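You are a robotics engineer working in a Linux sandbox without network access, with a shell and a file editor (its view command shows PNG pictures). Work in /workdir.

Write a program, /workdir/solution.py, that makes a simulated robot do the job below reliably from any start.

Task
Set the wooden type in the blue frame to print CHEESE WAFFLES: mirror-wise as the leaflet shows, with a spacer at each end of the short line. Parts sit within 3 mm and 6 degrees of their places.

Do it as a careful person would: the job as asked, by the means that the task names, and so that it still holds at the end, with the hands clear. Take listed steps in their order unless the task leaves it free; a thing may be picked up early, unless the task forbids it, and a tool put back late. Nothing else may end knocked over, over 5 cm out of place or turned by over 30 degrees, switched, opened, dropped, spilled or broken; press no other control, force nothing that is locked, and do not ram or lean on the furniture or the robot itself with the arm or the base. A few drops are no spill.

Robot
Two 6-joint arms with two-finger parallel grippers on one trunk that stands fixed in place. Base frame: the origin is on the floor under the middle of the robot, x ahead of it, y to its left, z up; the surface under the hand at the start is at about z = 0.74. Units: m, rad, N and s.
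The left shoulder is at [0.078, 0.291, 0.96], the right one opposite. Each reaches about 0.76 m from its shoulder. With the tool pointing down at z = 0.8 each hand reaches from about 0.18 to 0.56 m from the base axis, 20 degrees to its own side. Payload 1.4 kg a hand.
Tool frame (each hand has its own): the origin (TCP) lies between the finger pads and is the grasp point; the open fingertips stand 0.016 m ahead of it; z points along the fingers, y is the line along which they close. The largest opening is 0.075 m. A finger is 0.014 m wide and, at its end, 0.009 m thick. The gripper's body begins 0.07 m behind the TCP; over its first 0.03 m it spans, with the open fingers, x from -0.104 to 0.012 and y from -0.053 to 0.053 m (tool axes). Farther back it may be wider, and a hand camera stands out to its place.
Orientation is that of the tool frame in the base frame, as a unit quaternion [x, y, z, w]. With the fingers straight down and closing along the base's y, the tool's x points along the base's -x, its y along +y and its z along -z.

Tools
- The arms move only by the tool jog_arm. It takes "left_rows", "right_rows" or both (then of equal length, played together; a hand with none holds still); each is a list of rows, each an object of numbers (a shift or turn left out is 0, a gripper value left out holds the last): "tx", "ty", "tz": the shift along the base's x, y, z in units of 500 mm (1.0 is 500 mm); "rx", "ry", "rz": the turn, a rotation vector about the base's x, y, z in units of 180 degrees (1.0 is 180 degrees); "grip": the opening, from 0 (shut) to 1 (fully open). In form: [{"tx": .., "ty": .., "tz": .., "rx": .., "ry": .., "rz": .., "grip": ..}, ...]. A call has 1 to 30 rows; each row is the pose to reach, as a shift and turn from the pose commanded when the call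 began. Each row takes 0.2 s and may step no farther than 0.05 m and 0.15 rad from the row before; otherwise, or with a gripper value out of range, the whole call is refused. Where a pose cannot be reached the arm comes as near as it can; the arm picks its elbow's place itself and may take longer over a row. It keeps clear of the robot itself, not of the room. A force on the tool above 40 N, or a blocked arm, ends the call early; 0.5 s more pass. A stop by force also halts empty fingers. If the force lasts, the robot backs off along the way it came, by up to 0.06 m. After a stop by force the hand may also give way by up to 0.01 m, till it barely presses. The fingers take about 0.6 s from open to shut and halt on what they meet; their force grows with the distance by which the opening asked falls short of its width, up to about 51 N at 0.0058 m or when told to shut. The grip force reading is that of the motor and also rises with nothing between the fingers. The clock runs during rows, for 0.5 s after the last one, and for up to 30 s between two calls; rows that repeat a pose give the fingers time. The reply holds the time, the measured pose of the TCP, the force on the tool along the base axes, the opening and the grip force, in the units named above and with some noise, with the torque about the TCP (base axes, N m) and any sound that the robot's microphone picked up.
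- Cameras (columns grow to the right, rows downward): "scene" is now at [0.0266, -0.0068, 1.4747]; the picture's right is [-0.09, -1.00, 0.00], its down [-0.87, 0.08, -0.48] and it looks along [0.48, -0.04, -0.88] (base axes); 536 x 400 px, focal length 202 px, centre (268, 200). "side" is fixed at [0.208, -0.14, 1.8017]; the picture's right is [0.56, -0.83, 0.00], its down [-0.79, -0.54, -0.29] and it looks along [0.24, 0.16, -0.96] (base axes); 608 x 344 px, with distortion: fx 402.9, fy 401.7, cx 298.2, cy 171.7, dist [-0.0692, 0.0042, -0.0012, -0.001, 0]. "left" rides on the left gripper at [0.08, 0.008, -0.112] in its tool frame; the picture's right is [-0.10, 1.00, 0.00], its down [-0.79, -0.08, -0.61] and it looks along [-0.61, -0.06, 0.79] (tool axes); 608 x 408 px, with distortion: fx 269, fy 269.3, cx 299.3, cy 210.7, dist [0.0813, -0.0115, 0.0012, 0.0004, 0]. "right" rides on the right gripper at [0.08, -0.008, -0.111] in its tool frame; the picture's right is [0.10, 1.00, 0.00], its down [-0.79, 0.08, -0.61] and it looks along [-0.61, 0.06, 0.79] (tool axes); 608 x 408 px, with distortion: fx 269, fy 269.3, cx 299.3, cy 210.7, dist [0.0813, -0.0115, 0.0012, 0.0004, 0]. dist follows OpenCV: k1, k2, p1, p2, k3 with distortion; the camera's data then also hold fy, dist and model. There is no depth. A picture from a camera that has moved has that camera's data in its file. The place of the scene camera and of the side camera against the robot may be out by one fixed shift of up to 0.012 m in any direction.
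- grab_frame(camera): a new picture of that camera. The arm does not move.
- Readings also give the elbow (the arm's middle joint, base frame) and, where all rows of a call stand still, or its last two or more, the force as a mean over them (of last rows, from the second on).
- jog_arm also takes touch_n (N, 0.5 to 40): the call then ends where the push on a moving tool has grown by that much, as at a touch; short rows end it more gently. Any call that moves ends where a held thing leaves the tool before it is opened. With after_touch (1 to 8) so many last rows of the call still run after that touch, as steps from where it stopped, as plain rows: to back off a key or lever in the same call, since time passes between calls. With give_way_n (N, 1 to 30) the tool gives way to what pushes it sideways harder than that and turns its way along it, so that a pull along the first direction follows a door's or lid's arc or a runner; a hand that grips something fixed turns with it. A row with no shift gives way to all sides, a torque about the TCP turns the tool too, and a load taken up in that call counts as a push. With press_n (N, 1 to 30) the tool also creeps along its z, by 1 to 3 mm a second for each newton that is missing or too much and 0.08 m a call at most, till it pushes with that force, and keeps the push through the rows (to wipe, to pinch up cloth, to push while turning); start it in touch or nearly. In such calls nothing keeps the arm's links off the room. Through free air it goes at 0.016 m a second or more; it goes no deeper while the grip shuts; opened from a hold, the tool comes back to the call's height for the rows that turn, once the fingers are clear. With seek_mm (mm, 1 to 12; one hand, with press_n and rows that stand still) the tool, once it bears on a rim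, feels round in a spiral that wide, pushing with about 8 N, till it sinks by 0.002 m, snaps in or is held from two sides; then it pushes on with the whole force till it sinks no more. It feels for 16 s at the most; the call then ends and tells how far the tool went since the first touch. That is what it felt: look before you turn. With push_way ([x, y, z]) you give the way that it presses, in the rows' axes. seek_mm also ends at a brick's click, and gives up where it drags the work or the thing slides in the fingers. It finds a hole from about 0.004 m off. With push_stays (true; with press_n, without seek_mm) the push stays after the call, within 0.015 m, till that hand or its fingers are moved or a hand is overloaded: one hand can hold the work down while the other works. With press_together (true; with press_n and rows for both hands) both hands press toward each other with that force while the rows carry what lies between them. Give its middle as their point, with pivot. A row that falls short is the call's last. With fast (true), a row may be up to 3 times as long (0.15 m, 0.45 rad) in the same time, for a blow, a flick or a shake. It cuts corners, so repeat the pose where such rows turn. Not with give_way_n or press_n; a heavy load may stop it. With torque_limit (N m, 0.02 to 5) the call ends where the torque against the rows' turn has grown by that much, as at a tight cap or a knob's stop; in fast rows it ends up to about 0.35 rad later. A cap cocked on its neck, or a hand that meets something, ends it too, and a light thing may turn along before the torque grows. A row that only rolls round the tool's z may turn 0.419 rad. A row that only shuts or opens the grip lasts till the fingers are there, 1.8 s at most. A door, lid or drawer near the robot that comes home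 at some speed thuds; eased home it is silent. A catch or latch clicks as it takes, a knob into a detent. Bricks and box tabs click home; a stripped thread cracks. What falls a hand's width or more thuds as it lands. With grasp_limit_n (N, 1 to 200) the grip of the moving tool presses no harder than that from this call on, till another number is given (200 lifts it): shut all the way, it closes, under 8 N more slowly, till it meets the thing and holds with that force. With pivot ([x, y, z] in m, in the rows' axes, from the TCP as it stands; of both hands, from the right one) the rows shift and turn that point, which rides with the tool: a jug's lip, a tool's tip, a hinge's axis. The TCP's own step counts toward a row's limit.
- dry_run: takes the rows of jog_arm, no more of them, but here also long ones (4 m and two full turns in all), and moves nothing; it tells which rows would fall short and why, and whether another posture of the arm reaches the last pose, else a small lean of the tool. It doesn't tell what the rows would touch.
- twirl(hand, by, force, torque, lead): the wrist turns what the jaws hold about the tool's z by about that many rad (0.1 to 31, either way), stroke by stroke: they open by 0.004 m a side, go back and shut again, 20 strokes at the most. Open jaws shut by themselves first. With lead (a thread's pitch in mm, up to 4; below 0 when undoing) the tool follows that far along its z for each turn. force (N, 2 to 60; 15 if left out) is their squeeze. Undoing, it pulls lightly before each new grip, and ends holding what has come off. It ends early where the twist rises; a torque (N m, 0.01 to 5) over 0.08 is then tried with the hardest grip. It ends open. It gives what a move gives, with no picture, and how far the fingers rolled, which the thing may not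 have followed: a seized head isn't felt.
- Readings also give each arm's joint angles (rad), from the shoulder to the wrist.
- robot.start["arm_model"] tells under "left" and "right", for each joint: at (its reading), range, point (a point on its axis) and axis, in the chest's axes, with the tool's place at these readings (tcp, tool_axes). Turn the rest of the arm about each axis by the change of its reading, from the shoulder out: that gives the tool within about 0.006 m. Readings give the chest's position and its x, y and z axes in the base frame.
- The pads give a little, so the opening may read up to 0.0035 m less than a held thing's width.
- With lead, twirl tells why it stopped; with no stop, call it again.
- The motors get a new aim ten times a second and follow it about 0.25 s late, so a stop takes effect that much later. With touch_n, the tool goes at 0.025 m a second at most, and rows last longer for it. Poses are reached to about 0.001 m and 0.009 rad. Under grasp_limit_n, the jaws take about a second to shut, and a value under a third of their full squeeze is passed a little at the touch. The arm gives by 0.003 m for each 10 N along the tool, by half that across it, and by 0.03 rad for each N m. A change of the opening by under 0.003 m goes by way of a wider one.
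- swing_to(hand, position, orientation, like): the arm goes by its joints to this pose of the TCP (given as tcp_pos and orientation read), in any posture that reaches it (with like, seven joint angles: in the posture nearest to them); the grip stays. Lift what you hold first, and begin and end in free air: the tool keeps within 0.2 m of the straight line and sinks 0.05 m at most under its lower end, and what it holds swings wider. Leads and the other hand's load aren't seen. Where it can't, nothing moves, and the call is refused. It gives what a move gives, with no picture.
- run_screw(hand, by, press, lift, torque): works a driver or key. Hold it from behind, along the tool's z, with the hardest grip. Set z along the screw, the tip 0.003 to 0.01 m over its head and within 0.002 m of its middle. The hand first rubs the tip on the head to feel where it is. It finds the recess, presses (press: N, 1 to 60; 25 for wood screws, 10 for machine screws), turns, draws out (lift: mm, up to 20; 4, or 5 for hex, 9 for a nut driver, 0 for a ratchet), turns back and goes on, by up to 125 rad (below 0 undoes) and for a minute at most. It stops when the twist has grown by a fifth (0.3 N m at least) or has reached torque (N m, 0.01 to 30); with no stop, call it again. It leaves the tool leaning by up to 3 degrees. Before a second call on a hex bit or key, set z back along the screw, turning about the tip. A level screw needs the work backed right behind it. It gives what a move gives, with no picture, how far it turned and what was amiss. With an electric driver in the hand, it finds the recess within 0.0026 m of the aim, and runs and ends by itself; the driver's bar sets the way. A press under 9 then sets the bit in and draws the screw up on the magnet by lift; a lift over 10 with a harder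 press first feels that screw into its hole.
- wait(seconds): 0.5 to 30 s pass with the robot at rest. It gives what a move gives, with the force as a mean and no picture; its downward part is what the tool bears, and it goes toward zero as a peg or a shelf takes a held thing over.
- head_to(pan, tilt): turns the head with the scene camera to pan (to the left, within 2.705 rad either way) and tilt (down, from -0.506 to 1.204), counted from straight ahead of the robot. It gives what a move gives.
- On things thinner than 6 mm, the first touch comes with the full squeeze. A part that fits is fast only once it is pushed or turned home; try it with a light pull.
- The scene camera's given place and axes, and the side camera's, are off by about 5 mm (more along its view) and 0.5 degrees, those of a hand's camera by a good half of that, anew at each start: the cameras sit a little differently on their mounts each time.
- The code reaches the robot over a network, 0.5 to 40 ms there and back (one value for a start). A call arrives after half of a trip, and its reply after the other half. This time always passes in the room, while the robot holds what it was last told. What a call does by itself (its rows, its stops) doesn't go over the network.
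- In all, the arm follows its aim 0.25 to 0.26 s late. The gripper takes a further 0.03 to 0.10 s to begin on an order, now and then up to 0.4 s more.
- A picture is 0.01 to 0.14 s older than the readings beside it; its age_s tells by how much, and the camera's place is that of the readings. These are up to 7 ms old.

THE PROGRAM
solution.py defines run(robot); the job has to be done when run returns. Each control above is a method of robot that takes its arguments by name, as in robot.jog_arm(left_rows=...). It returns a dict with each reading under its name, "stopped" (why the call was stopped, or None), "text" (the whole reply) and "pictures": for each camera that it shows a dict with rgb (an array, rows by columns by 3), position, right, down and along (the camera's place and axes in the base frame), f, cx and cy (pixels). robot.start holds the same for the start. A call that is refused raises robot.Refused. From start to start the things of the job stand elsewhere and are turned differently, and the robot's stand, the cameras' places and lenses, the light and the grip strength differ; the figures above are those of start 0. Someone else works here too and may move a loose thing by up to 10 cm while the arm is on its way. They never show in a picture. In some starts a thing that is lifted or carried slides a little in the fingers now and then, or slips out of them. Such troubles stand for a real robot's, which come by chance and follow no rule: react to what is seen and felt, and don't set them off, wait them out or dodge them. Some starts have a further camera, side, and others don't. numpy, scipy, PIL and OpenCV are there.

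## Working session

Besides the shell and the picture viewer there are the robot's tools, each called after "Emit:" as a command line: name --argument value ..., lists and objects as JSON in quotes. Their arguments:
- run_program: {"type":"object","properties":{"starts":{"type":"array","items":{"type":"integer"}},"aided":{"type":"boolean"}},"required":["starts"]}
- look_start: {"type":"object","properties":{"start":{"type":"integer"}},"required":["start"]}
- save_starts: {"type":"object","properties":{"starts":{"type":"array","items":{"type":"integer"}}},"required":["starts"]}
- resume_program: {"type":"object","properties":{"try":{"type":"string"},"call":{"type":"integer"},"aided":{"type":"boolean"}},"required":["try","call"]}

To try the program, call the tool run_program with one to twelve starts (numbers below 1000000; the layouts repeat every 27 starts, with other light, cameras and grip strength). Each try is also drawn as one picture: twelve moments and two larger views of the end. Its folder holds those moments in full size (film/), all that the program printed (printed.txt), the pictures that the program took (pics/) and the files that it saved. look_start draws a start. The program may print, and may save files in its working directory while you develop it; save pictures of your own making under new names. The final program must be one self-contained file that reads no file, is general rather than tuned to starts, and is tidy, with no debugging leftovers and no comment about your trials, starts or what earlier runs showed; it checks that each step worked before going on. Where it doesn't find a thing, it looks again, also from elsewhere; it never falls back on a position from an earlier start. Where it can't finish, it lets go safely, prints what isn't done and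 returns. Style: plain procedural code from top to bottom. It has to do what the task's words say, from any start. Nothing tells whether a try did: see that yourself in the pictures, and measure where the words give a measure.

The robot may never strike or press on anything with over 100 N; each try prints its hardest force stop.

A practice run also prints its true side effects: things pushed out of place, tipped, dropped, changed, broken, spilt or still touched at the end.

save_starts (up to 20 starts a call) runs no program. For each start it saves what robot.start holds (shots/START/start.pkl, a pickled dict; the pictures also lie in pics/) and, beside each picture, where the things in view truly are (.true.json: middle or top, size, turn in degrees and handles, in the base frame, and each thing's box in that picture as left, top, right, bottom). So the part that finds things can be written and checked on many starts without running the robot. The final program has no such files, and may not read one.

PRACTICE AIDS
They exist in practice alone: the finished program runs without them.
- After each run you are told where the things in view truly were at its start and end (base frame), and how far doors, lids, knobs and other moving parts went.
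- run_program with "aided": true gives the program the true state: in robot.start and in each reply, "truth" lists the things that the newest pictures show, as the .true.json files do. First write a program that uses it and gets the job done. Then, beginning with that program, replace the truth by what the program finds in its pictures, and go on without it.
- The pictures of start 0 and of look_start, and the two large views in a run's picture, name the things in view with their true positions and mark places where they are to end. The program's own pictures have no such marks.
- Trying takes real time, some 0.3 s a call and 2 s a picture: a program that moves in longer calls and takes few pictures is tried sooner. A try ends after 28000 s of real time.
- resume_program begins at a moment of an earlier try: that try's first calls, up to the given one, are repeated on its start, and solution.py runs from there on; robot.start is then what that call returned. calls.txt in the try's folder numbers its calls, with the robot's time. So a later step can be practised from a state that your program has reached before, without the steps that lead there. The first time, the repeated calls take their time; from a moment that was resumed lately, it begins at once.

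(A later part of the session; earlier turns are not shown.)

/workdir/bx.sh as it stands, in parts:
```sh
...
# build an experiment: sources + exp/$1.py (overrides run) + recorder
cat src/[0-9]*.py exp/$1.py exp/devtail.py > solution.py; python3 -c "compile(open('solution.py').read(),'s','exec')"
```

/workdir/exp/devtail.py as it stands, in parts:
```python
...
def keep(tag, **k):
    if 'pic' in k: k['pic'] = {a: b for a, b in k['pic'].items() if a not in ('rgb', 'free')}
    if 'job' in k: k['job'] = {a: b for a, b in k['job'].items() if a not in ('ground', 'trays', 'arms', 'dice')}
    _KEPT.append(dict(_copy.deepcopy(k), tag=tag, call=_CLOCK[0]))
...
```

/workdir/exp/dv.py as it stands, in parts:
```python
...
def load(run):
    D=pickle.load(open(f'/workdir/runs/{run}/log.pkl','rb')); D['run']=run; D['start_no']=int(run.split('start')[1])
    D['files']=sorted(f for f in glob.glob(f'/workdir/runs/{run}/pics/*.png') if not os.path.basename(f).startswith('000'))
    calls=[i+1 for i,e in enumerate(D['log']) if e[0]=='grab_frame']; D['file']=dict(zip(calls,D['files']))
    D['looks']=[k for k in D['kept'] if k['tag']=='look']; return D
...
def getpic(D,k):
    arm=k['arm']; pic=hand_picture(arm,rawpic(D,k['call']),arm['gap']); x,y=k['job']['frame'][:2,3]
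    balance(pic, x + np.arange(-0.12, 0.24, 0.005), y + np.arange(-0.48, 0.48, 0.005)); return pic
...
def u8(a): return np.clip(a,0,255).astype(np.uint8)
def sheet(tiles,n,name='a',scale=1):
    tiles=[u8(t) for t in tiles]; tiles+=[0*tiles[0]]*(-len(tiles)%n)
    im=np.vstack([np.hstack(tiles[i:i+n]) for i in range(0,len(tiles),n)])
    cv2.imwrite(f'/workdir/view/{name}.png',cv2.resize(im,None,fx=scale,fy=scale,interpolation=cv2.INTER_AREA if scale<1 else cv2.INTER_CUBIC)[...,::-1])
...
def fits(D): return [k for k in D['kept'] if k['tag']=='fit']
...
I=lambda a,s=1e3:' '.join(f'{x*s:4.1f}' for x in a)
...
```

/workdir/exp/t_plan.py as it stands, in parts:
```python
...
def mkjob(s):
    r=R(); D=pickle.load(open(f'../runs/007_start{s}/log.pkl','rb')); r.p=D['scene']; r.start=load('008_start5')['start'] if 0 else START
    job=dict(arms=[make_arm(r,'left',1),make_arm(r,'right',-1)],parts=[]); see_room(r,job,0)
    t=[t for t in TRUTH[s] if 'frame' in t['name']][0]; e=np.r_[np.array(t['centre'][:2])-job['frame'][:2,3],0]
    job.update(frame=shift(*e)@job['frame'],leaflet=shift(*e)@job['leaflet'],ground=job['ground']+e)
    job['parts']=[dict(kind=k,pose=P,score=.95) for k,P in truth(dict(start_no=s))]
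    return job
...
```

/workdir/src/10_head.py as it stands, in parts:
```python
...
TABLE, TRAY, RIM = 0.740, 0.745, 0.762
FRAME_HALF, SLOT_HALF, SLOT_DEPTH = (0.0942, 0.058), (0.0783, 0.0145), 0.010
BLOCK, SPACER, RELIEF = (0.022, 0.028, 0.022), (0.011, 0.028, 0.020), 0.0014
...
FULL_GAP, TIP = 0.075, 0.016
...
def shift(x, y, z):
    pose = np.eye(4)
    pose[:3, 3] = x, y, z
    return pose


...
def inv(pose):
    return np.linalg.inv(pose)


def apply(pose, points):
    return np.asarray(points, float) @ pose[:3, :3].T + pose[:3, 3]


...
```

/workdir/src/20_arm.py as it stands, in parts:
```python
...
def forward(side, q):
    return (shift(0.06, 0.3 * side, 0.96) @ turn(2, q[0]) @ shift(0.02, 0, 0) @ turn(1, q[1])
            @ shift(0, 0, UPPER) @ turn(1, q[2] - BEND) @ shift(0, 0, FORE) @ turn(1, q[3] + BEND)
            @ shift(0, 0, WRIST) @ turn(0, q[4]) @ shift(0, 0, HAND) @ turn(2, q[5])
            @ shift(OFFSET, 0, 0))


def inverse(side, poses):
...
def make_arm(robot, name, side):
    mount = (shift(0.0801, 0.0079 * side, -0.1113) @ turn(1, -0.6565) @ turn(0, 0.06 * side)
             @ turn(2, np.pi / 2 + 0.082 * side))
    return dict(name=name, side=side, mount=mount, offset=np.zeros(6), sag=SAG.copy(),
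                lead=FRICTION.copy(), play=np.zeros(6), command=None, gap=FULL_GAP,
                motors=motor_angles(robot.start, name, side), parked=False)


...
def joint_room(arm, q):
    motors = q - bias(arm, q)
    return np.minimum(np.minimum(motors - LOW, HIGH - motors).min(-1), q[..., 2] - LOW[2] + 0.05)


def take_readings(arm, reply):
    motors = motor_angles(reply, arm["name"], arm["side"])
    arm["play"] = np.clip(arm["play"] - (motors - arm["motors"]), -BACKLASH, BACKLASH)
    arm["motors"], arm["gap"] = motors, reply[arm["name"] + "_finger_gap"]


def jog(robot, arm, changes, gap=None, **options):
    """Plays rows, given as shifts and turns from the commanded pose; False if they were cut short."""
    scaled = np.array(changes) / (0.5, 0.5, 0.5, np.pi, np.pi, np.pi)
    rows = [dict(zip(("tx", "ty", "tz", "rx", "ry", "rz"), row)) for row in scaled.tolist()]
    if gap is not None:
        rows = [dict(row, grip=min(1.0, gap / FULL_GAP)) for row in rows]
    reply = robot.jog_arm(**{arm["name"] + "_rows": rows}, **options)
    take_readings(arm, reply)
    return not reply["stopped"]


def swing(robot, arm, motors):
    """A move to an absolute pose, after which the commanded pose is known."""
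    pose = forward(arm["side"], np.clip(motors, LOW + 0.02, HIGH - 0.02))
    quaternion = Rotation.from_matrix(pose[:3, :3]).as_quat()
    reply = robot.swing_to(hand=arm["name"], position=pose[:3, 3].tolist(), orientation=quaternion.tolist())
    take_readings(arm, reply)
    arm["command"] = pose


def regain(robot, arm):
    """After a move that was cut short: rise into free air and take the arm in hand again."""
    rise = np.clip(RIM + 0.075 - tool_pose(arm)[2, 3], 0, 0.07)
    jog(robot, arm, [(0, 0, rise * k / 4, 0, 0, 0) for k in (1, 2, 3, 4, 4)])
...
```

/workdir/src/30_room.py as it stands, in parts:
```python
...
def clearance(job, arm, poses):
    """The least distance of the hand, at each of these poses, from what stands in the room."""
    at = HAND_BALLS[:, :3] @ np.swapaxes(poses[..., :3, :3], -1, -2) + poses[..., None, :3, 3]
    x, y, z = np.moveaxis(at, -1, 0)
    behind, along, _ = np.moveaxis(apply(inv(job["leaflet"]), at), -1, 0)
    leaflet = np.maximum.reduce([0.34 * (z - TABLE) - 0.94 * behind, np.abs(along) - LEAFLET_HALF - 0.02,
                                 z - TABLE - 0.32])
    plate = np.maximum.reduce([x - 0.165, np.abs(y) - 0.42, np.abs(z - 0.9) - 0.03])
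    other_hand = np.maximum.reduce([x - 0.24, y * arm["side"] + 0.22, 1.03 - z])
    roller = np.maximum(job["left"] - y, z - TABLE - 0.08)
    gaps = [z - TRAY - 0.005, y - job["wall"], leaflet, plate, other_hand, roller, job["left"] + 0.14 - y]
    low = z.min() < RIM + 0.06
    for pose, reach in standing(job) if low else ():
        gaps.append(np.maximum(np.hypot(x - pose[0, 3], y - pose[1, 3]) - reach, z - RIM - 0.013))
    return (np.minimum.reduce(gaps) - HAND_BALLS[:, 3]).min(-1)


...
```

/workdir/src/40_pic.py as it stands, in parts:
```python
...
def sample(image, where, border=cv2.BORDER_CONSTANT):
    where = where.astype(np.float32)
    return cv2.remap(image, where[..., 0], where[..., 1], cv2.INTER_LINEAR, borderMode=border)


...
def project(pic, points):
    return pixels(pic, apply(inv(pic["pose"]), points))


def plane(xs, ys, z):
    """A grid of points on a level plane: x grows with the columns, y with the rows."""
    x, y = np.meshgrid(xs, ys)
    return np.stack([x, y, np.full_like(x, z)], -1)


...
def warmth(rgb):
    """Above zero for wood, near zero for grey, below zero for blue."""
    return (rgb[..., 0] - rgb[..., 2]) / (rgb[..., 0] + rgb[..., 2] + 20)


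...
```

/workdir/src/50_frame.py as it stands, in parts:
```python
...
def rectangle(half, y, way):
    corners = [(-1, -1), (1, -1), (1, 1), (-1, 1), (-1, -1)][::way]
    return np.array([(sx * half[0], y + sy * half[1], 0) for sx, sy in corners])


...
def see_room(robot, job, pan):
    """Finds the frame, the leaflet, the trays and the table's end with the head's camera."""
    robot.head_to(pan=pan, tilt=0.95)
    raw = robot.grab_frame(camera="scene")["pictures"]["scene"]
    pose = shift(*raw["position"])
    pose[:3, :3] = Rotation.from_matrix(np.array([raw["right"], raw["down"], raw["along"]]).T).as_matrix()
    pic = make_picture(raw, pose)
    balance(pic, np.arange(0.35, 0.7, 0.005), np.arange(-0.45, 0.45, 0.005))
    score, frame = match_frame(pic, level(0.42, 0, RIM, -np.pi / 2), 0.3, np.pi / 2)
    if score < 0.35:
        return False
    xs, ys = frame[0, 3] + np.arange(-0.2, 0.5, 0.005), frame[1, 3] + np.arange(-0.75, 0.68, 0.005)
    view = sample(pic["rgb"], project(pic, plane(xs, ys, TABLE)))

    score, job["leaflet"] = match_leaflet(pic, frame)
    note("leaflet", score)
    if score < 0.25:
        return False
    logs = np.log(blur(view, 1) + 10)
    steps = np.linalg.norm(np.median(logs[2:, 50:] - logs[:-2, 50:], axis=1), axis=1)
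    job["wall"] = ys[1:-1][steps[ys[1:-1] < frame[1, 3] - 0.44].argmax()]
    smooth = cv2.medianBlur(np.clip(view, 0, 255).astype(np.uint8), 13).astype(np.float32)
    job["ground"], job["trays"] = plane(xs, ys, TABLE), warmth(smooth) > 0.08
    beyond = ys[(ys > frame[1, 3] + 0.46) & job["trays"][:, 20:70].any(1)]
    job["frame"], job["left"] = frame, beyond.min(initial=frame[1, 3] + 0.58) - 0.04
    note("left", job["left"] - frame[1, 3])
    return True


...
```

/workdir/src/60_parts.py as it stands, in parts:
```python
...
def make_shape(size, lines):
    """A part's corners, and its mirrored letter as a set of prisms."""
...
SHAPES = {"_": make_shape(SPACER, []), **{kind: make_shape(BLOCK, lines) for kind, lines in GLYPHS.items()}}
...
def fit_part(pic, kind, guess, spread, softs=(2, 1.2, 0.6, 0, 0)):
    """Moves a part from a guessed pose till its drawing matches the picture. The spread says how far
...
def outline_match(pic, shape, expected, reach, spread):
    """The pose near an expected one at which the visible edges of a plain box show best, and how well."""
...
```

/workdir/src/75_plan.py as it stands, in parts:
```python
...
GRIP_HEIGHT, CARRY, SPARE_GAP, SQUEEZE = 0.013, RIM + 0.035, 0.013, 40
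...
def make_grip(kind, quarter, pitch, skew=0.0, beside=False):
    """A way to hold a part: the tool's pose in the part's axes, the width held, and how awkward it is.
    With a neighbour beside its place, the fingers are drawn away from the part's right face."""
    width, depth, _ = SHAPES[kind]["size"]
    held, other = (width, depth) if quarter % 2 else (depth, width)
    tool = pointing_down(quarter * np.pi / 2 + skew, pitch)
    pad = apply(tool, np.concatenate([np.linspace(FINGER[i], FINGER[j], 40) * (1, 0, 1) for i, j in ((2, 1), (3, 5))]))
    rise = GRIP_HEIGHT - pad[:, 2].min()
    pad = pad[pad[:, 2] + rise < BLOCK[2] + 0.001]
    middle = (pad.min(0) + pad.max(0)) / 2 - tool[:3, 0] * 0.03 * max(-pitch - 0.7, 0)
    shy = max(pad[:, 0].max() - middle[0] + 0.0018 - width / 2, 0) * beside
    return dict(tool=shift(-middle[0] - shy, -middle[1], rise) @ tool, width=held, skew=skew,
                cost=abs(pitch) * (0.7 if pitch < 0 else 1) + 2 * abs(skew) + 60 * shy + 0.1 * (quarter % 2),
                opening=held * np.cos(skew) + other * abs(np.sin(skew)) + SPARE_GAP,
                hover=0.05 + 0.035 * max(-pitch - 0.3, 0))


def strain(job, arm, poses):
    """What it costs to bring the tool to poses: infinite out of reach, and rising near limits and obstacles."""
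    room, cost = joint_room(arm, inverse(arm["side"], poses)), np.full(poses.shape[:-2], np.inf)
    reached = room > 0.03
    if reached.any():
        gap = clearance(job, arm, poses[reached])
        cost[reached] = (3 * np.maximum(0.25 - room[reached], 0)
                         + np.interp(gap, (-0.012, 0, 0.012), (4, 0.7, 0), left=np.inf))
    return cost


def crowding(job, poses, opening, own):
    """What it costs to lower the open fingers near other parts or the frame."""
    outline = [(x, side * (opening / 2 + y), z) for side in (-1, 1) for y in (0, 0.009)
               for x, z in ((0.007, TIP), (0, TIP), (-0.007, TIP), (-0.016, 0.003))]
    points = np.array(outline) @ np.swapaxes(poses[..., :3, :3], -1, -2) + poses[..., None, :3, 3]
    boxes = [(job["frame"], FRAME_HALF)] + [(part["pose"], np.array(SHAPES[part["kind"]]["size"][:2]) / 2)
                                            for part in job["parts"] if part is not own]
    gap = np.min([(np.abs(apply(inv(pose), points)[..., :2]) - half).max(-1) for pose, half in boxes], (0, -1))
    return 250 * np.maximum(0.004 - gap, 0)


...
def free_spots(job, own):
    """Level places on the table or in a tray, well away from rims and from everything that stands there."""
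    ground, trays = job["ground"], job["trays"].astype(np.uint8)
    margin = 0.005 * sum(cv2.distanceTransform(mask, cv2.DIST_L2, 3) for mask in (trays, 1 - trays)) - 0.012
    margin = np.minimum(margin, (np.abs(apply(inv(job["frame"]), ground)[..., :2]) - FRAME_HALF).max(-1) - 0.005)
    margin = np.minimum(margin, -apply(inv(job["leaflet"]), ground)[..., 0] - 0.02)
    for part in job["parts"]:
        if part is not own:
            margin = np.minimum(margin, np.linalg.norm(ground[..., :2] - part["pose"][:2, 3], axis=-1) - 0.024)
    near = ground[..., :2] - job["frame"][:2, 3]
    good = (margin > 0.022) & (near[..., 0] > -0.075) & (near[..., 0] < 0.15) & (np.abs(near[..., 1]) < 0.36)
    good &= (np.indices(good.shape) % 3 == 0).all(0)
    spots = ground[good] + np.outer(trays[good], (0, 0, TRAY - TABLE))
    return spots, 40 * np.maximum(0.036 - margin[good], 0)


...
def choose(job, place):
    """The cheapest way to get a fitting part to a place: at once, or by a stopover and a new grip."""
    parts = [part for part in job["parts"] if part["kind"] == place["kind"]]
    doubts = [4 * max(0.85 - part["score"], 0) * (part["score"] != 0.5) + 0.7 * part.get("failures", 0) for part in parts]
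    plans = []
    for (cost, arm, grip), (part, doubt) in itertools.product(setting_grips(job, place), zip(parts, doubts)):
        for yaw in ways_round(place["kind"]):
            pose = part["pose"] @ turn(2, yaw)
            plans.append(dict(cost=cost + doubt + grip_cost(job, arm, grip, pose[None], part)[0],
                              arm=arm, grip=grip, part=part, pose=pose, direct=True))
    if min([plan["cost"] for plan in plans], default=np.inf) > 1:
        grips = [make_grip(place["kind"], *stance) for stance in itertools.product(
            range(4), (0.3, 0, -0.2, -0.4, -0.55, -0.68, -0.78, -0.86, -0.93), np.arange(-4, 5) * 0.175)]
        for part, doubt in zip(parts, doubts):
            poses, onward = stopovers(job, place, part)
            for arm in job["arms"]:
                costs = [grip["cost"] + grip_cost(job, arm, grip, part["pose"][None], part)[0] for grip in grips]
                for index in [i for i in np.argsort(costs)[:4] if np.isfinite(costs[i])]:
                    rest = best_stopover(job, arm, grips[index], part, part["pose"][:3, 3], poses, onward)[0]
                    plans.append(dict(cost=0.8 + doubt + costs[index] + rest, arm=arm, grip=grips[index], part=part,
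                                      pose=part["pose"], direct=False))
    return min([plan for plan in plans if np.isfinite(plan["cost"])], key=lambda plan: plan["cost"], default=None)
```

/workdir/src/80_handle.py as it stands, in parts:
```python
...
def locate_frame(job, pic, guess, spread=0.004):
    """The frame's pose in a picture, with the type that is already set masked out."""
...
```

```bash
cd /workdir/exp; for r in ../runs/015*; do echo $(basename $r) $(grep "in place" $r/notes.txt | sed 's/\[\([0-9]*\) [0-9]*s\] *in place/\1/' | awk '{printf "%s:%s%s,%s,%s ", $1,$2,$3,$4,$5}'); done | cut -c1-900
```

```text
015_start0 93:_0.9,-0.4,0.0 113:C0.94,0.0,0.0 135:H0.91,0.0,0.0 155:E0.93,0.0,0.0 211:E0.92,-2.0,0.0 234:S0.93,0.0,0.0 269:E0.92,-2.0,0.0 289:_0.75,0.6,-0.2 328:W0.91,-2.0,0.0 351:A0.92,-3.0,1.0 374:F0.94,-2.0,0.0 395:F0.91,1.0,1.0 416:L0.93,0.0,0.0 500:_0.79,-0.7,0.0 500:C0.92,0.0,0.0 500:H0.94,0.0,0.0 500:E0.93,0.0,0.0 500:E0.93,0.0,0.0 500:S0.96,0.0,0.0 500:E0.95,0.0,0.0 500:_0.9,0.2,-0.2 500:W0.92,0.0,0.0 500:A0.96,0.0,0.0 500:F0.93,0.0,0.0 500:F0.94,0.0,0.0 500:L0.92,0.0,0.0 500:E0.27,4.0,0.0 500:S0.3,-9.0,7.0
015_start1 89:_0.96,-0.4,-0.3 109:C0.91,0.0,0.0 129:H0.86,1.0,-1.0 149:E0.94,-2.0,0.0 169:E0.89,0.0,0.0 189:S0.94,0.0,0.0 224:E0.87,0.0,0.0 253:_0.65,0.7,-0.4 255:_0.83,0.2,-0.3 288:W0.9,0.0,0.0 326:A0.9,0.0,0.0 346:F0.93,0.0,0.0 367:F0.89,-2.0,0.0 411:L0.92,0.0,0.0 444:E0.89,-2.0,0.0 529:S0.95,0.0,0.0 531:_0.91,-0.3,0.2 531:C0.93,0.0,0.0 531:H0.95,0.0,0.0 531:E0.96,0.0,0.0 531:E0.96,0.0,0.0 531:S0.95,0.0,0.0 531:E0.96,0.0,0.0 531:_0.67,1.0,-0.2 531:W0.94,0.0,0.0 531:A0.96,0.0,0.0 531:F0.97,0.0,0.0 531:F0.96,0.0,0.0 531:L0.95,0.0,0.0 531:E0.96,0.0,0.0 531:S0.94,0.0,0.0
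015_start13 89:_0.89,0.1,-0.1 121:C0.93,0.0,0.0 154:H0.89,0.0,0.0 175:E0.91,-2.0,0.0 195:E0.88,-1.0,-1.0 217:S0.91,0.0,0.0 238:E0.93,0.0,0.0 273:_0.79,0.1,-0.3 305:W0.91,-2.0,0.0 337:A0.9,-2.0,0.0 359:F0.93,0.0,0.0 388:F0.44,-8.0,4.0 390:F0.91,-2.0,-2.0 423:L0.89,-1.0,1.0 458:E0.9,-2.0,0.0 495:S0.95,0.0,0.0 497:_0.94,-0.7,0.2 497:C0.95,0.0,0.0 497:H0.94,0.0,0.0 497:E0.94,0.0,0.0 497:E0.96,0.0,0.0 497:S0.95,0.0,0.0 497:E0.96,0.0,0.0 497:_0.83,0.6,-0.4 497:W0.93,0.0,0.0 497:A0.95,0.0,0.0 497:F0.88,0.0,0.0 497:F0.85,-1.0,-3.0 497:L0.93,0.0,0.0 497:E0.93,0.0,0.0 497:S0.96,0.0,0.0
015_start17 91:_0.95,-0.4,0.0 111:C0.95,0.0,0.0 131:H0.52,0.0,-4.0 133:H0.91,-2.0,-2.0 153:E0.93,0.0,0.0 173:E0.95,0.0,0.0 193:S0.94,0.0,0.0 244:E0.91,0.0,0.0 276:_0.7,1.0,0.2 278:_0.82,-1.5,-0.3 382:W0.88,0.0,0.0 457:A0.93,-1.0,-1.0 478:F0.91,0.0,0.0 500:F0.94,0.0,0.0 522:L0.95,0.0,0.0 560:E0.92,-2.0,0.0 585:S0.92,0.0,0.0 587:_0.93,-0.9,0.3 587:C0.86,0.0,0.0 587:H0.91,0.0,-2.0 587:E0.89,0.0,0.0 587:E0.95,0.0,0.0 587:S0.95,0.0,0.0 587:E0.93,0.0,0.0 587:_0.87,-1.4,0.4 587:W0.92,0.0,0.0 587:A0.96,0.0,0.0 587:F0.93,0.0,0.0 587:F0.95,0.0,0.0 587:L0.94,0.0,0.0 587:E0.96,0.0,0.0 587:S0.97,0.0,0.0
015_start24 93:_0.9,-0.8,-0.0 113:C0.9,0.0,0.0 163:H0.92,0.0,0.0 183:E0.93,0.0,0.0 217:E0.91,0.0,0.0 237:S0.92,0.0,0.0 271:E0.86,0.0,0.0 469:_0.94,-0.8,0.1 469:C0.93,0.0,0.0 469:H0.91,0.0,0.0 469:E0.91,0.0,0.0 469:E0.92,0.0,0.0 469:S0.95,0.0,0.0 469:E0.95,0.0,0.0 469:_0.46,-0.9,0.4 469:W0.01,9.0,-9.0 469:A0.21,-9.0,-9.0 469:F0.29,8.0,6.0 469:F0.29,0.0,6.0 469:L0.42,-3.0,-5.0 469:E0.13,9.0,5.0 469:S0.35,-9.0,1.0
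015_start5 119:_0.95,-0.3,0.1 139:C0.95,0.0,0.0 159:H0.92,-1.0,-1.0 180:E0.92,-2.0,0.0 245:E0.89,-2.0,0.0 265:S0.92,0.0,0.0 298:E0.95,-2.0,0.0 412:_0.79,-0.6,0.3 412:C0.95,0.0,0.0 412:H0.93,0.0,0.0 412:E0.93,0.0,0.0 412:E0.94,0.0,0.0 412:S0.95,0.0,0.0 412:E0.92,-2.0,0.0 412:_0.44,-0.1,3.5 412:W0.34,9.0,7.0 412:A-0.12,-3.0,-9.0 412:F0.36,9.0,1.0 412:F0.37,-7.0,1.0 412:L0.49,7.0,-9.0 412:E0.22,-7.0,-9.0 412:S0.25,-9.0,9.0
015_start8 114:_0.92,-1.1,-0.0 135:C0.88,0.0,0.0 155:H0.91,0.0,0.0 176:E0.88,0.0,0.0 196:E0.95,-2.0,0.0 217:S0.93,0.0,0.0 237:E0.91,0.0,0.0 258:_0.78,0.6,-0.0 383:_0.69,-0.4,-0.4 383:C0.94,0.0,0.0 383:H0.92,0.0,0.0 383:E0.93,0.0,0.0 383:E0.92,0.0,0.0 383:S0.95,0.0,0.0 383:E0.88,0.0,0.0 383:_0.82,-1.2,-0.1 383:W0.35,4.0,4.0 383:A0.18,5.0,9.0 383:F0.37,-8.0,6.0 383:F0.36,-2.0,6.0 383:L-0.02,-9.0,-9.0 383:E0.18,-6.0,-4.0 383:S0.17,-9.0,5.0
015_start9 93:_0.93,-0.4,-0.1 125:C0.96,0.0,0.0 157:H0.89,1.0,1.0 191:E0.9,0.0,0.0 211:E0.88,-1.0,1.0 231:S0.92,0.0,0.0 346:_0.72,-0.5,0.5 346:C0.96,0.0,0.0 346:H0.94,0.0,0.0 346:E0.93,0.0,0.0 346:E0.92,0.0,0.0 346:S0.92,-1.0,-1.0 346:E0.33,3.0,-7.0 346:_-0.11,-3.5,-1.1 346:W0.35,7.0,5.0 346:A0.02,9.0,9.0 346:F0.37,-5.0,7.0 346:F0.36,9.0,7.0 346:L0.19,-9.0,-9.0 346:E0.2,4.0,-2.0 346:S0.22,-9.0,7.0
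```

```bash
cd /workdir/exp; cat > p3.py <<'E'
from dv import *
SHAPES['top']=make_shape((0.011,0.028,0.010),[])
def test(pic,frame,place):
    pose=frame@place['pose']@shift(0,0,SLOT_DEPTH)
    fit=fit_part(pic,'top',pose,(0.003,0.002,0.0001,0.001,0.001,0.05))
    a=(fit['explained'],*(inv(pose)@fit['pose'])[:2,3]*1e3) if fit else (0,0,0)
    s,P=outline_match(pic,SHAPES['top'],pose,0.005,0.08)
    return '%.2f %4.1f %4.1f | %.2f %4.1f %4.1f'%(*a,s,*(inv(pose)@P)[:2,3]*1e3)
for r in sorted(glob.glob('../runs/015*')):
    D=load(os.path.basename(r)); L={k['call']:k for k in D['looks']}
    for k in fits(D):
        if k['stage']=='seated' and k['kind']=='_':
            print(r[-7:],k['call'],'near ',test(getpic(D,k),k['frame'],k['place']))
    k=D['looks'][-1]; pic=getpic(D,k); fr=locate_frame(k['job'],pic,k['job']['frame'])
    for i in (0,7): print(r[-7:],k['call'],'final',test(pic,fr,k['job']['places'][i]),k['job']['places'][i]['filled'])
    K=[k for k in fits(D) if k['stage']=='seated' and not k['job']['places'][7]['filled'] and k['kind']!='_'][-1]
    print(r[-7:],K['call'],'empty',test(getpic(D,K),K['frame'],K['job']['places'][7]))
E
python3 p3.py
```

```text
_start0 93 near  0.91 -0.3  0.1 | 0.89  0.5  0.0
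_start0 289 near  0.82  0.5 -0.3 | 0.89  3.5  0.0
_start0 500 final 0.78 -0.7 -0.0 | 0.87 -2.0  1.5 True
_start0 500 final 0.92  0.2 -0.4 | 0.90 -1.0 -1.0 True
_start0 269 empty 0.82 -1.4  0.6 | 0.88  5.0 -0.0
_start1 89 near  0.96 -0.7 -0.2 | 0.87 -1.0 -0.5
_start1 253 near  0.69  0.1 -0.4 | 0.90  1.0 -0.5
_start1 531 final 0.93 -0.1  0.0 | 0.90 -0.0  0.5 True
_start1 531 final 0.67  0.6 -0.4 | 0.79  2.5  0.5 True
_start1 224 empty 0.74 -0.2 -0.9 | 0.77  4.5  0.5
start13 89 near  0.91  0.0 -0.1 | 0.87  0.5  0.0
start13 273 near  0.80 -0.5 -0.3 | 0.88  3.5  0.0
start13 497 final 0.94 -0.7  0.1 | 0.91  0.5  1.5 True
start13 497 final 0.88  0.5 -0.6 | 0.89  0.5  1.0 True
start13 238 empty 0.67 -1.6  0.3 | 0.71 -1.5 -1.0
start17 91 near  0.93 -0.8  0.1 | 0.90 -2.0  0.5
start17 276 near  0.83  0.5  0.2 | 0.84 -3.0 -0.0
start17 587 final 0.95 -1.0  0.2 | 0.88 -0.0  1.5 True
start17 587 final 0.91 -1.0  0.3 | 0.88 -3.0  1.5 True
start17 244 empty 0.69 -1.4  0.1 | 0.73 -1.0 -0.5
start24 93 near  0.89 -0.8 -0.0 | 0.87  0.0  0.0
start24 469 final 0.94 -0.8 -0.0 | 0.94  0.5 -0.0 True
start24 469 final 0.58 -0.2  0.1 | 0.83  2.0 -2.0 False
start24 271 empty 0.25 -2.0  0.8 | 0.76  5.0 -0.5
_start5 119 near  0.97 -0.4  0.2 | 0.86 -0.5 -0.0
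_start5 412 final 0.82 -0.7  0.1 | 0.87 -2.0  2.0 True
_start5 412 final 0.44  0.4  1.2 | 0.84  2.5  1.0 False
_start5 298 empty 0.81 -1.1  0.2 | 0.86  5.0  0.0
_start8 114 near  0.94 -1.2 -0.1 | 0.86 -1.5 -1.0
_start8 258 near  0.88  0.5 -0.0 | 0.88 -3.0 -0.5
_start8 383 final 0.81 -0.4 -0.4 | 0.81 -1.0 -1.0 True
_start8 383 final 0.83 -1.1 -0.2 | 0.92 -2.5 -0.5 True
_start8 237 empty 0.57 -1.7  0.1 | 0.78  4.5 -0.5
_start9 93 near  0.94 -0.7 -0.1 | 0.87 -0.5  0.5
_start9 346 final 0.79 -0.7  0.3 | 0.86 -1.5 -0.5 True
_start9 346 final -0.01 -3.4 -0.3 | 0.59 -2.5 -4.0 False
_start9 231 empty 0.93 -0.5 -0.0 | 0.67 -3.0 -0.5
```

```bash
cd /workdir/exp; cat > p4.py <<'E'
from dv import *
SHAPES['top']=make_shape((0.011,0.028,0.010),[])
T=[]
def test(pic,frame,place,label):
    pose=frame@place['pose']@shift(0,0,SLOT_DEPTH)
    u=project(pic,apply(pose,[0,0,.005])); half=45; z=2; org=np.round(u).astype(int)-half
    im=cv2.resize(u8(cv2.getRectSubPix(pic['rgb'],(2*half,2*half),tuple(org+half-.5))),None,fx=z,fy=z,interpolation=cv2.INTER_CUBIC)
    c=(project(pic,apply(pose,SHAPES['top']['corners'][4:]))-org+.5)*z-.5
    for p in c: cv2.circle(im,tuple(np.round(p).astype(int).tolist()),1,(255,0,0),-1)
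    cv2.putText(im,label,(4,14),0,.5,(255,255,0)); T.append(im)
for r in sorted(glob.glob('../runs/015*'))[:6]:
    D=load(os.path.basename(r)); n=len(T)
    for k in fits(D):
        if k['stage']=='seated' and k['kind']=='_': test(getpic(D,k),k['frame'],k['place'],'near')
    if len(T)==n+1: T.append(T[-1]*0)
    k=D['looks'][-1]; pic=getpic(D,k); fr=locate_frame(k['job'],pic,k['job']['frame'])
    for i in (0,7): test(pic,fr,k['job']['places'][i],str(k['job']['places'][i]['filled']))
    K=[k for k in fits(D) if k['stage']=='seated' and not k['job']['places'][7]['filled'] and k['kind']!='_'][-1]
    test(getpic(D,K),K['frame'],K['job']['places'][7],'empty')
sheet(T,5)
E
python3 p4.py
```

```text
(no output)
```

View /workdir/view/a.png

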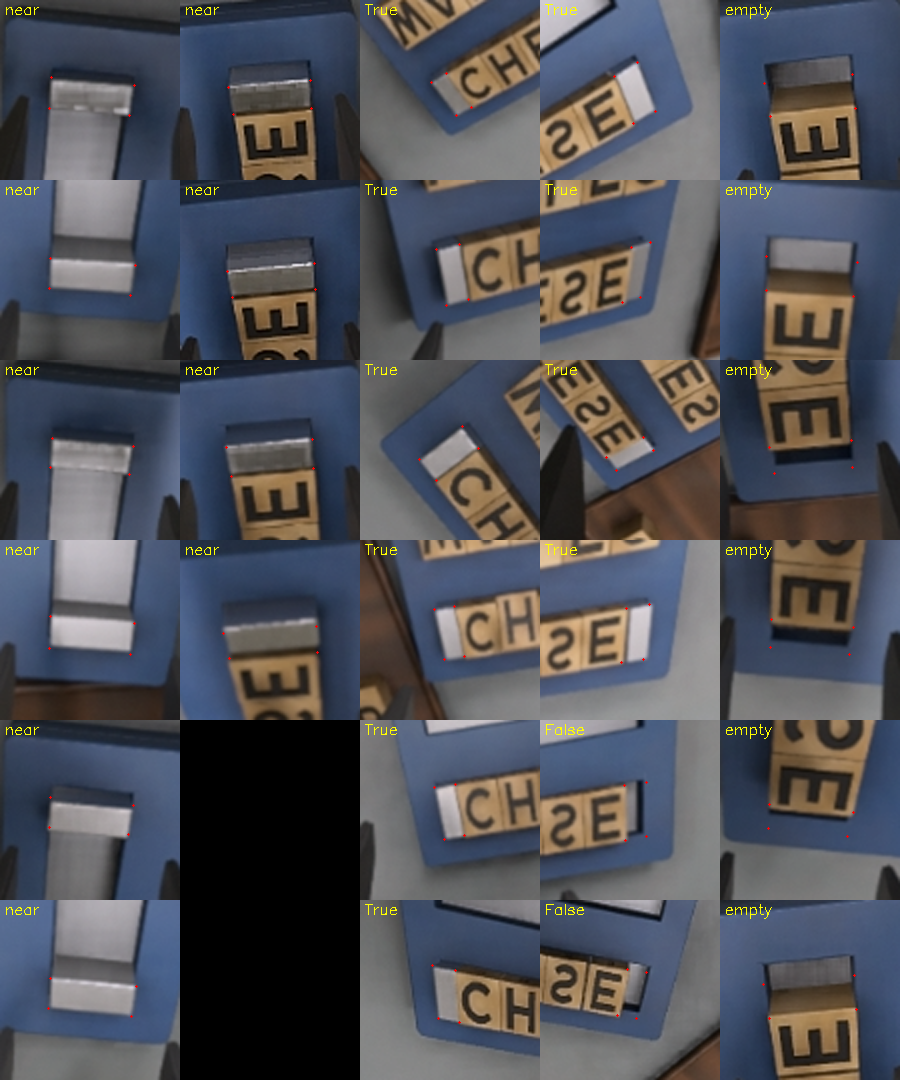

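```bash
cd /workdir; python3 - <<'E'
import re
def sub(f,a,b,n=1):
    s=open(f).read(); assert s.count(a)>=1,(f,a); open(f,'w').write(s.replace(a,b) if n==0 else s.replace(a,b,n))
# ---- arm
f='src/20_arm.py' if 'def take_readings' in open('src/20_arm.py').read() else 'src/10_head.py'
sub(f,'''command=None, gap=FULL_GAP,''','''command=None, gap=FULL_GAP, squeeze=0.0,''')
sub(f,'''    arm["motors"], arm["gap"] = motors, reply[arm["name"] + "_finger_gap"]
''','''    arm.update(motors=motors, gap=reply[arm["name"] + "_finger_gap"], squeeze=reply[arm["name"] + "_grasp_force"])
''')
sub(f,'''    reply = robot.jog_arm(**{arm["name"] + "_rows": rows}, **options)
    take_readings(arm, reply)
''','''    try:
        reply = robot.jog_arm(**{arm["name"] + "_rows": rows}, **options)
    except robot.Refused:
        return False
    take_readings(arm, reply)
''')
sub(f,'''    reply = robot.swing_to(hand=arm["name"], position=pose[:3, 3].tolist(), orientation=quaternion.tolist())
    take_readings(arm, reply)
    arm["command"] = pose
''','''    try:
        reply = robot.swing_to(hand=arm["name"], position=pose[:3, 3].tolist(), orientation=quaternion.tolist())
    except robot.Refused:
        arm["command"] = forward(arm["side"], arm["motors"])
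        return
    take_readings(arm, reply)
    arm["command"] = forward(arm["side"], arm["motors"]) if reply["stopped"] else pose
''')
sub('src/30_room.py','x - 0.165, np.abs(y)','x - 0.18, np.abs(y)')
# ---- trays
sub('src/50_frame.py','''    beyond = ys[''','''    inside, outside = (0.005 * cv2.distanceTransform(np.uint8(mask), cv2.DIST_L2, 3) for mask in (job["trays"], ~job["trays"]))
    job["off_trays"] = outside - inside
    beyond = ys[''')
f='src/75_plan.py'
sub(f,'hover=0.05 + 0.035','hover=0.055 + 0.03')
sub(f,'''    """What it costs to bring the tool to poses: infinite out of reach, and rising near limits and obstacles."""
    room, cost = joint_room(arm, inverse(arm["side"], poses)), np.full(poses.shape[:-2], np.inf)
    reached = room > 0.03
    if reached.any():
        gap = clearance(job, arm, poses[reached])
        cost[reached] = (3 * np.maximum(0.25 - room[reached], 0)
                         + np.interp(gap, (-0.012, 0, 0.012), (4, 0.7, 0), left=np.inf))
    return cost
''','''    """What it costs to bring the tool to poses: infinite out of reach, and rising near the joints' limits,
    with a stretched elbow, near obstacles, and where an attempt has failed."""
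    q, cost = inverse(arm["side"], poses), np.full(poses.shape[:-2], np.inf)
    room = joint_room(arm, q)
    reached = room > 0.03
    if reached.any():
        gap = clearance(job, arm, poses[reached])
        cost[reached] = (3 * np.maximum(0.25 - room[reached], 0) + np.interp(q[reached][:, 2], (0.5, 0.75, 1), (3, 0.5, 0))
                         + np.interp(gap, (-0.012, 0, 0.012), (4, 0.7, 0), left=np.inf))
    for side, pose in job["failed"]:
        near = np.linalg.norm(poses[..., :3, 3] - pose[:3, 3], axis=-1) < 0.025
        alike = (poses[..., :3, :3] * pose[:3, :3]).sum((-1, -2)) > 1 + 2 * np.cos(0.25)
        cost += near * (0.15 + (0.2 + 0.5 * alike) * (side == arm["side"]))
    return cost
''')
sub(f,'near other parts or the frame."""','near other parts, the frame or a tray\'s outer wall."""')
sub(f,'''    return 250 * np.maximum(0.004 - gap, 0)
''','''    cells = (points[..., :2] - job["ground"][0, 0, :2]) / 0.005
    off_trays = np.maximum(sample(job["off_trays"], cells, cv2.BORDER_REPLICATE).min(-1) - 0.005, -0.004)
    gap = np.where(points[..., 2].min(-1) < TABLE + GRIP_HEIGHT + 0.002, np.minimum(gap, off_trays), gap)
    return 250 * np.maximum(0.004 - gap, 0)
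''')
sub(f,'''    ground, trays = job["ground"], job["trays"].astype(np.uint8)
    margin = 0.005 * sum(cv2.distanceTransform(mask, cv2.DIST_L2, 3) for mask in (trays, 1 - trays)) - 0.012
''','''    ground, trays = job["ground"], job["off_trays"] < 0
    margin = np.abs(job["off_trays"]) - 0.012
''')
sub(f,''' * (part["score"] != 0.5) + 0.7 * part.get("failures", 0) for part in parts]''',''' * (part["score"] != 0.5) for part in parts]''')
sub('src/50_frame.py','''    job["ground"], job["trays"] = plane(xs, ys, TABLE), warmth(smooth) > 0.08
    inside, outside = (0.005 * cv2.distanceTransform(np.uint8(mask), cv2.DIST_L2, 3) for mask in (job["trays"], ~job["trays"]))
    job["off_trays"] = outside - inside
    beyond = ys[(ys > frame[1, 3] + 0.46) & job["trays"][:, 20:70].any(1)]
''','''    trays = warmth(smooth) > 0.08
    inside, outside = (0.005 * cv2.distanceTransform(np.uint8(mask), cv2.DIST_L2, 3) for mask in (trays, ~trays))
    job["ground"], job["off_trays"] = plane(xs, ys, TABLE), outside - inside
    beyond = ys[(ys > frame[1, 3] + 0.46) & trays[:, 20:70].any(1)]
''')
sub('exp/devtail.py',"('ground', 'trays', 'arms', 'dice')","('ground', 'off_trays', 'arms', 'dice')")
sub('exp/t_plan.py',"parts=[]); see_room","parts=[],failed=[]); see_room")
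E
cd exp; cat > p5.py <<'E'
from dv import *
def test(pic,frame,place):
    pose=frame@place['pose']
    top=sample(pic['rgb'],project(pic,apply(pose,plane(np.linspace(-.003,.003,5),np.linspace(-.011,.011,12),SPACER[2]))))
    return '%.2f w%.2f..%.2f min%.0f'%(((np.abs(warmth(top))<0.12)&(top[...,1]>50)).mean(),warmth(top).min(),warmth(top).max(),top[...,1].min())
for r in sorted(glob.glob('../runs/015*')):
    D=load(os.path.basename(r)); o=[]
    for k in fits(D):
        if k['stage']=='seated' and k['kind']=='_': o.append('N '+test(getpic(D,k),k['frame'],k['place']))
    k=D['looks'][-1]; pic=getpic(D,k); fr=locate_frame(k['job'],pic,k['job']['frame'])
    for i in (0,7): o.append('FT'[k['job']['places'][i]['filled']]+' '+test(pic,fr,k['job']['places'][i]))
    K=[k for k in fits(D) if k['stage']=='seated' and not k['job']['places'][7]['filled'] and k['kind']!='_'][-1]
    o.append('E '+test(getpic(D,K),K['frame'],K['job']['places'][7])); print(' | '.join(o))
E
python3 p5.py;  python3 t_plan.py 1 4 5 8 9 10 12 15 16 17 22 24 2>&1 | tail -15
```

```text
N 1.00 w0.00..0.03 min103 | N 1.00 w0.04..0.11 min59 | T 1.00 w0.01..0.05 min118 | T 1.00 w0.00..0.02 min181 | E 0.00 w0.10..0.30 min45
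N 1.00 w0.01..0.02 min139 | N 1.00 w0.05..0.09 min80 | T 1.00 w0.00..0.02 min144 | T 1.00 w-0.00..0.09 min119 | E 0.23 w-0.00..0.27 min47
N 1.00 w0.00..0.02 min111 | N 1.00 w0.03..0.06 min74 | T 1.00 w0.01..0.02 min148 | T 1.00 w-0.01..0.05 min146 | E 0.00 w-0.29..0.10 min14
N 1.00 w0.00..0.01 min158 | N 0.87 w0.06..0.14 min60 | T 1.00 w-0.00..0.02 min159 | T 1.00 w0.00..0.04 min129 | E 0.00 w-0.30..0.12 min16
N 1.00 w0.00..0.02 min140 | T 1.00 w0.00..0.03 min155 | F 0.57 w-0.28..0.03 min27 | E 0.00 w-0.26..0.13 min36
N 1.00 w0.01..0.02 min153 | T 1.00 w0.01..0.04 min136 | F 0.77 w-0.27..0.24 min14 | E 0.00 w0.15..0.29 min36
N 1.00 w0.01..0.03 min111 | N 1.00 w0.05..0.11 min72 | T 1.00 w0.03..0.08 min101 | T 1.00 w0.01..0.05 min113 | E 0.00 w-0.23..0.16 min15
N 1.00 w0.00..0.02 min132 | T 1.00 w0.00..0.04 min134 | F 0.67 w-0.31..-0.00 min23 | E 0.00 w-0.19..-0.17 min81
1 24 _:r0 C:r-32>r0 H:r-24 E:r0 E:r-11>r0 S:r0 E:r-39(1.9)>r-16 _:l-24 W:l-32(1.8)>r9 A:l0>r-24 F:r0 F:l-32(1.7)>r-24 L:r-39>r0 E:l0(3.1)>l-16 S:r-32(1.6)>r0
4 9 _:r9 C:r0(2.0) H:r0 E:r0 E:l-16 S:r-16 E:l-11>r-16 _:l-49(4.8)>r-24 W:l0 A:l0 F:l0 F:r-24 L:r-16 E:l-11>l-16 S:r-24
5 12 _:l-8 C:r-16 H:r-16 E:l-16 E:r-24 S:r0 E:l-11(2.2)>l0 _:r17 W:r-45(6.7)>r0 A:l0(2.0) F:l0 F:r0 L:r0 E:l-49(6.3)>r9 S:r-24
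8 14 _:l0 C:r0 H:r0 E:l0 E:r-8 S:r-16 E:l0>l0 _:l-16 W:r-39(1.9)>r0 A:l-11>l0 F:l-8 F:l-39(2.4)>r0 L:r-24 E:l0(2.0) S:r-16
9 32 _:r-8 C:l-49(2.8)>r-16 H:r-32(1.5)>r-16 E:r-24 E:r9 S:r-24 E:l0(3.9)>r-24(2.5) _:l-45(2.8)>l-24 W:r-11>r0 A:l-45(2.8)>r0 F:r0>r0 F:l-23(1.8)>l-24 L:r-32(1.6)>r-8 E:l0(3.2)>l-24 S:r-39(2.6)>r-16
10 22 _:r-24 C:r-39>r0 H:r0>r0 E:r-16 E:l0>r-16 S:r-8 E:l0>r-16 _:l-24 W:l-53(8.0)>r-24 A:l-45(2.1)>r-24 F:r0 F:r-32>r0 L:r0 E:r-32(1.7)>r0 S:r-32(1.5)>r-8
12 46 _:r-24 C:r-39(2.6)>r-24 H:r-24 E:l17(5.7) E:r-45(6.5)>l17(4.3) S:r0(5.3)>l17(4.3) E:l-39(5.8)>l17(3.4) _:l-23(4.8)>l17(3.9) W:r0>r-16 A:l-45(2.4)>r-16 F:l-24 F:r-39(3.5)>r-24 L:r0(1.6)>l-24 E:l-8(2.1) S:r-45(1.7)>l0
15 35 _:r0 C:r0 H:r-24(2.3) E:r9 E:l0(2.0)>r-24 S:r-49(3.3)>r17 E:l-11(3.0)>r17 _:l-11(3.8)>r17(2.0) W:r-32(1.6)>r0 A:l0>r-16 F:r0 F:r-32>r0 L:r-8 E:r-39(2.3)>r-8 S:r-39(4.4)>r-16
16 32 _:l-11>r17 C:r-39(2.0)>r9 H:r0 E:l0 E:l0 S:r0 E:r0>r0 _:r17(7.2)>r0 W:l0(4.2)>r17(3.4) A:r17 F:r9 F:l-23>r0 L:r0(1.6)>r0 E:r17(5.9)>r0 S:r-8
17 34 _:r17 C:r0 H:r0 E:r0>r0 E:l-23>r0 S:r0 E:l-45(1.6)>r0 _:l0>r0 W:r0 A:l-11>r0 F:r0 F:r-16 L:r-8 E:l-39(2.2)>r0 S:r-8
22 30 _:r9 C:r0 H:r-39(2.2)>r0 E:r0 E:l-11(2.0)>r0 S:r0 E:r-8(2.7) _:l-39(2.5)>l-24 W:r-39(2.4)>r0 A:l-45(2.9)>r0 F:l0>r-8 F:r0(2.0) L:r-32>r0 E:l0(3.3)>r-8 S:r-8
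24 30 _:r0 C:r0(2.0) H:r-8 E:r-8 E:l0>r0 S:r-8 E:l-32(1.8)>r-24 _:l-23(1.8)>r-24 W:l0>r0 A:l0>r0 F:l0>r0 F:r0(2.0) L:r0 E:l0(3.0)>r-8 S:r-39(1.6)>r-16
```

```bash
cd /workdir/exp; cat > t2.py <<'E'
from t_plan import *
T=[]
for s in map(int,sys.argv[1:]):
    job=mkjob(s); g=job['ground']; z=4
    im=np.dstack([np.where(job['off_trays']<0,120,230)]*3).astype(np.uint8); im=cv2.resize(im,None,fx=z,fy=z,interpolation=cv2.INTER_NEAREST)
    px=lambda p:np.round(((p[...,:2]-g[0,0,:2])/.005+.5)*z-.5).astype(np.int32)
    for p in job['parts']:
        c=px(apply(p['pose'],SHAPES[p['kind']]['corners'][[0,1,3,2]])); cv2.polylines(im,[c],True,(255,0,0) if p['pose'][2,3]<.742 else (0,0,255),1)
        cv2.putText(im,p['kind'],tuple((c.mean(0)+(-4,4)).astype(int).tolist()),0,.35,(0,0,0))
    cv2.polylines(im,[px(apply(job['frame'],rectangle(FRAME_HALF,0,1)))],True,(0,100,255),1)
    cv2.polylines(im,[px(apply(job['leaflet'],[(0,-.21,0),(0,.21,0)]))],True,(0,150,0),2)
    cv2.polylines(im,[px(np.array([(.165,-.42),(.165,.42)]))],True,(0,0,0),2)
    cv2.putText(im,f"{s} x{job['frame'][0,3]:.2f} y{job['frame'][1,3]:.2f}",(5,150),0,.6,(0,0,0))
    T.append(im[130:1060,:440])
sheet(T,4,scale=.8)
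E
python3 t2.py 4 9 12 16
```

```text
(no output)
```

View /workdir/view/a.png

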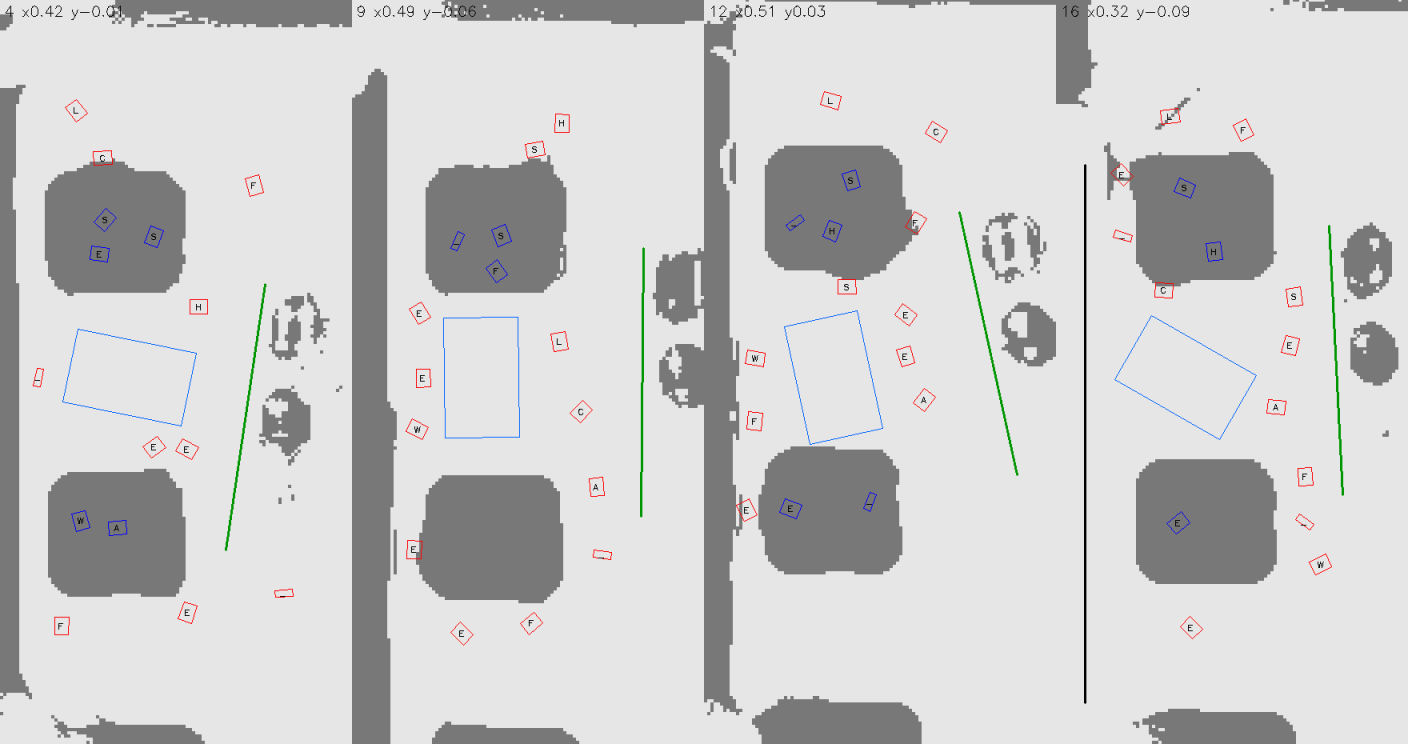

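```bash
cd /workdir/exp; cat > t3.py <<'E'
from t_plan import *
for s in (1,4,5,8,9,10,12,15,16,17,22,24):
    job=mkjob(s); g=job['ground']
    m=cv2.morphologyEx(np.uint8(job['off_trays']<0),cv2.MORPH_OPEN,np.ones((19,19),np.uint8),borderValue=0)
    n,l,st,c=cv2.connectedComponentsWithStats(m)
    print(s,job['frame'][:2,3],[(I(g[0,0,:2]+.005*(st[i,:2]+(st[i,2:4]-1)/2)-job['frame'][:2,3]),tuple(st[i,2:4]*5)) for i in range(1,n)])
E
python3 t3.py
```

```text
1 [ 0.44 -0.11] [('220.0 -655.0', (335, 195)), ('445.0 -702.5', (105, 100)), ('17.5 -230.0', (210, 195)), ('17.5 242.5', (210, 190)), ('-20.0 605.0', (115, 135))]
4 [ 0.42 -0.01] [('235.0 -652.5', (525, 200)), ('-25.0 -227.5', (215, 190)), ('-20.0 242.5', (215, 190)), ('32.5 610.0', (160, 135))]
5 [0.32 0.  ] [('280.0 -660.0', (355, 185)), ('40.0 -242.5', (215, 190)), ('35.0 237.5', (215, 190))]
8 [0.34 0.05] [('270.0 -657.5', (455, 190)), ('12.5 -237.5', (210, 190)), ('20.0 232.5', (215, 190))]
9 [ 0.49 -0.06] [('215.0 -652.5', (565, 200)), ('20.0 -230.0', (215, 195)), ('15.0 250.0', (215, 195)), ('30.0 612.5', (225, 130))]
10 [ 0.45 -0.09] [('225.0 -662.5', (545, 180)), (' 7.5 -250.0', (220, 195)), ('10.0 225.0', (215, 195)), ('22.5 600.0', (230, 155))]
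12 [0.51 0.03] [('192.5 -667.5', (610, 170)), (' 0.0 -265.0', (215, 195)), ('-2.5 207.5', (210, 190)), (' 5.0 592.5', (235, 170))]
15 [ 0.51 -0.11] [('195.0 -672.5', (605, 160)), ('-5.0 -277.5', (215, 190)), ('-5.0 197.5', (215, 190)), (' 2.5 577.5', (210, 160))]
16 [ 0.32 -0.09] [('295.0 -665.0', (405, 175)), ('30.0 -250.0', (215, 195)), ('30.0 225.0', (215, 195)), ('90.0 582.5', (155, 120))]
17 [ 0.36 -0.19] [('262.5 -637.5', (470, 230)), ('-10.0 -200.0', (215, 195)), ('-15.0 275.0', (205, 195)), (' 2.5 625.0', (210, 105))]
22 [ 0.5  -0.13] [('195.0 -645.0', (605, 215)), (' 5.0 -212.5', (215, 190)), (' 2.5 257.5', (210, 190)), ('12.5 615.0', (220, 125))]
24 [ 0.45 -0.14] [('230.0 -670.0', (305, 165)), (' 5.0 -255.0', (215, 195)), (' 2.5 220.0', (210, 195)), ('12.5 597.5', (220, 160))]
```

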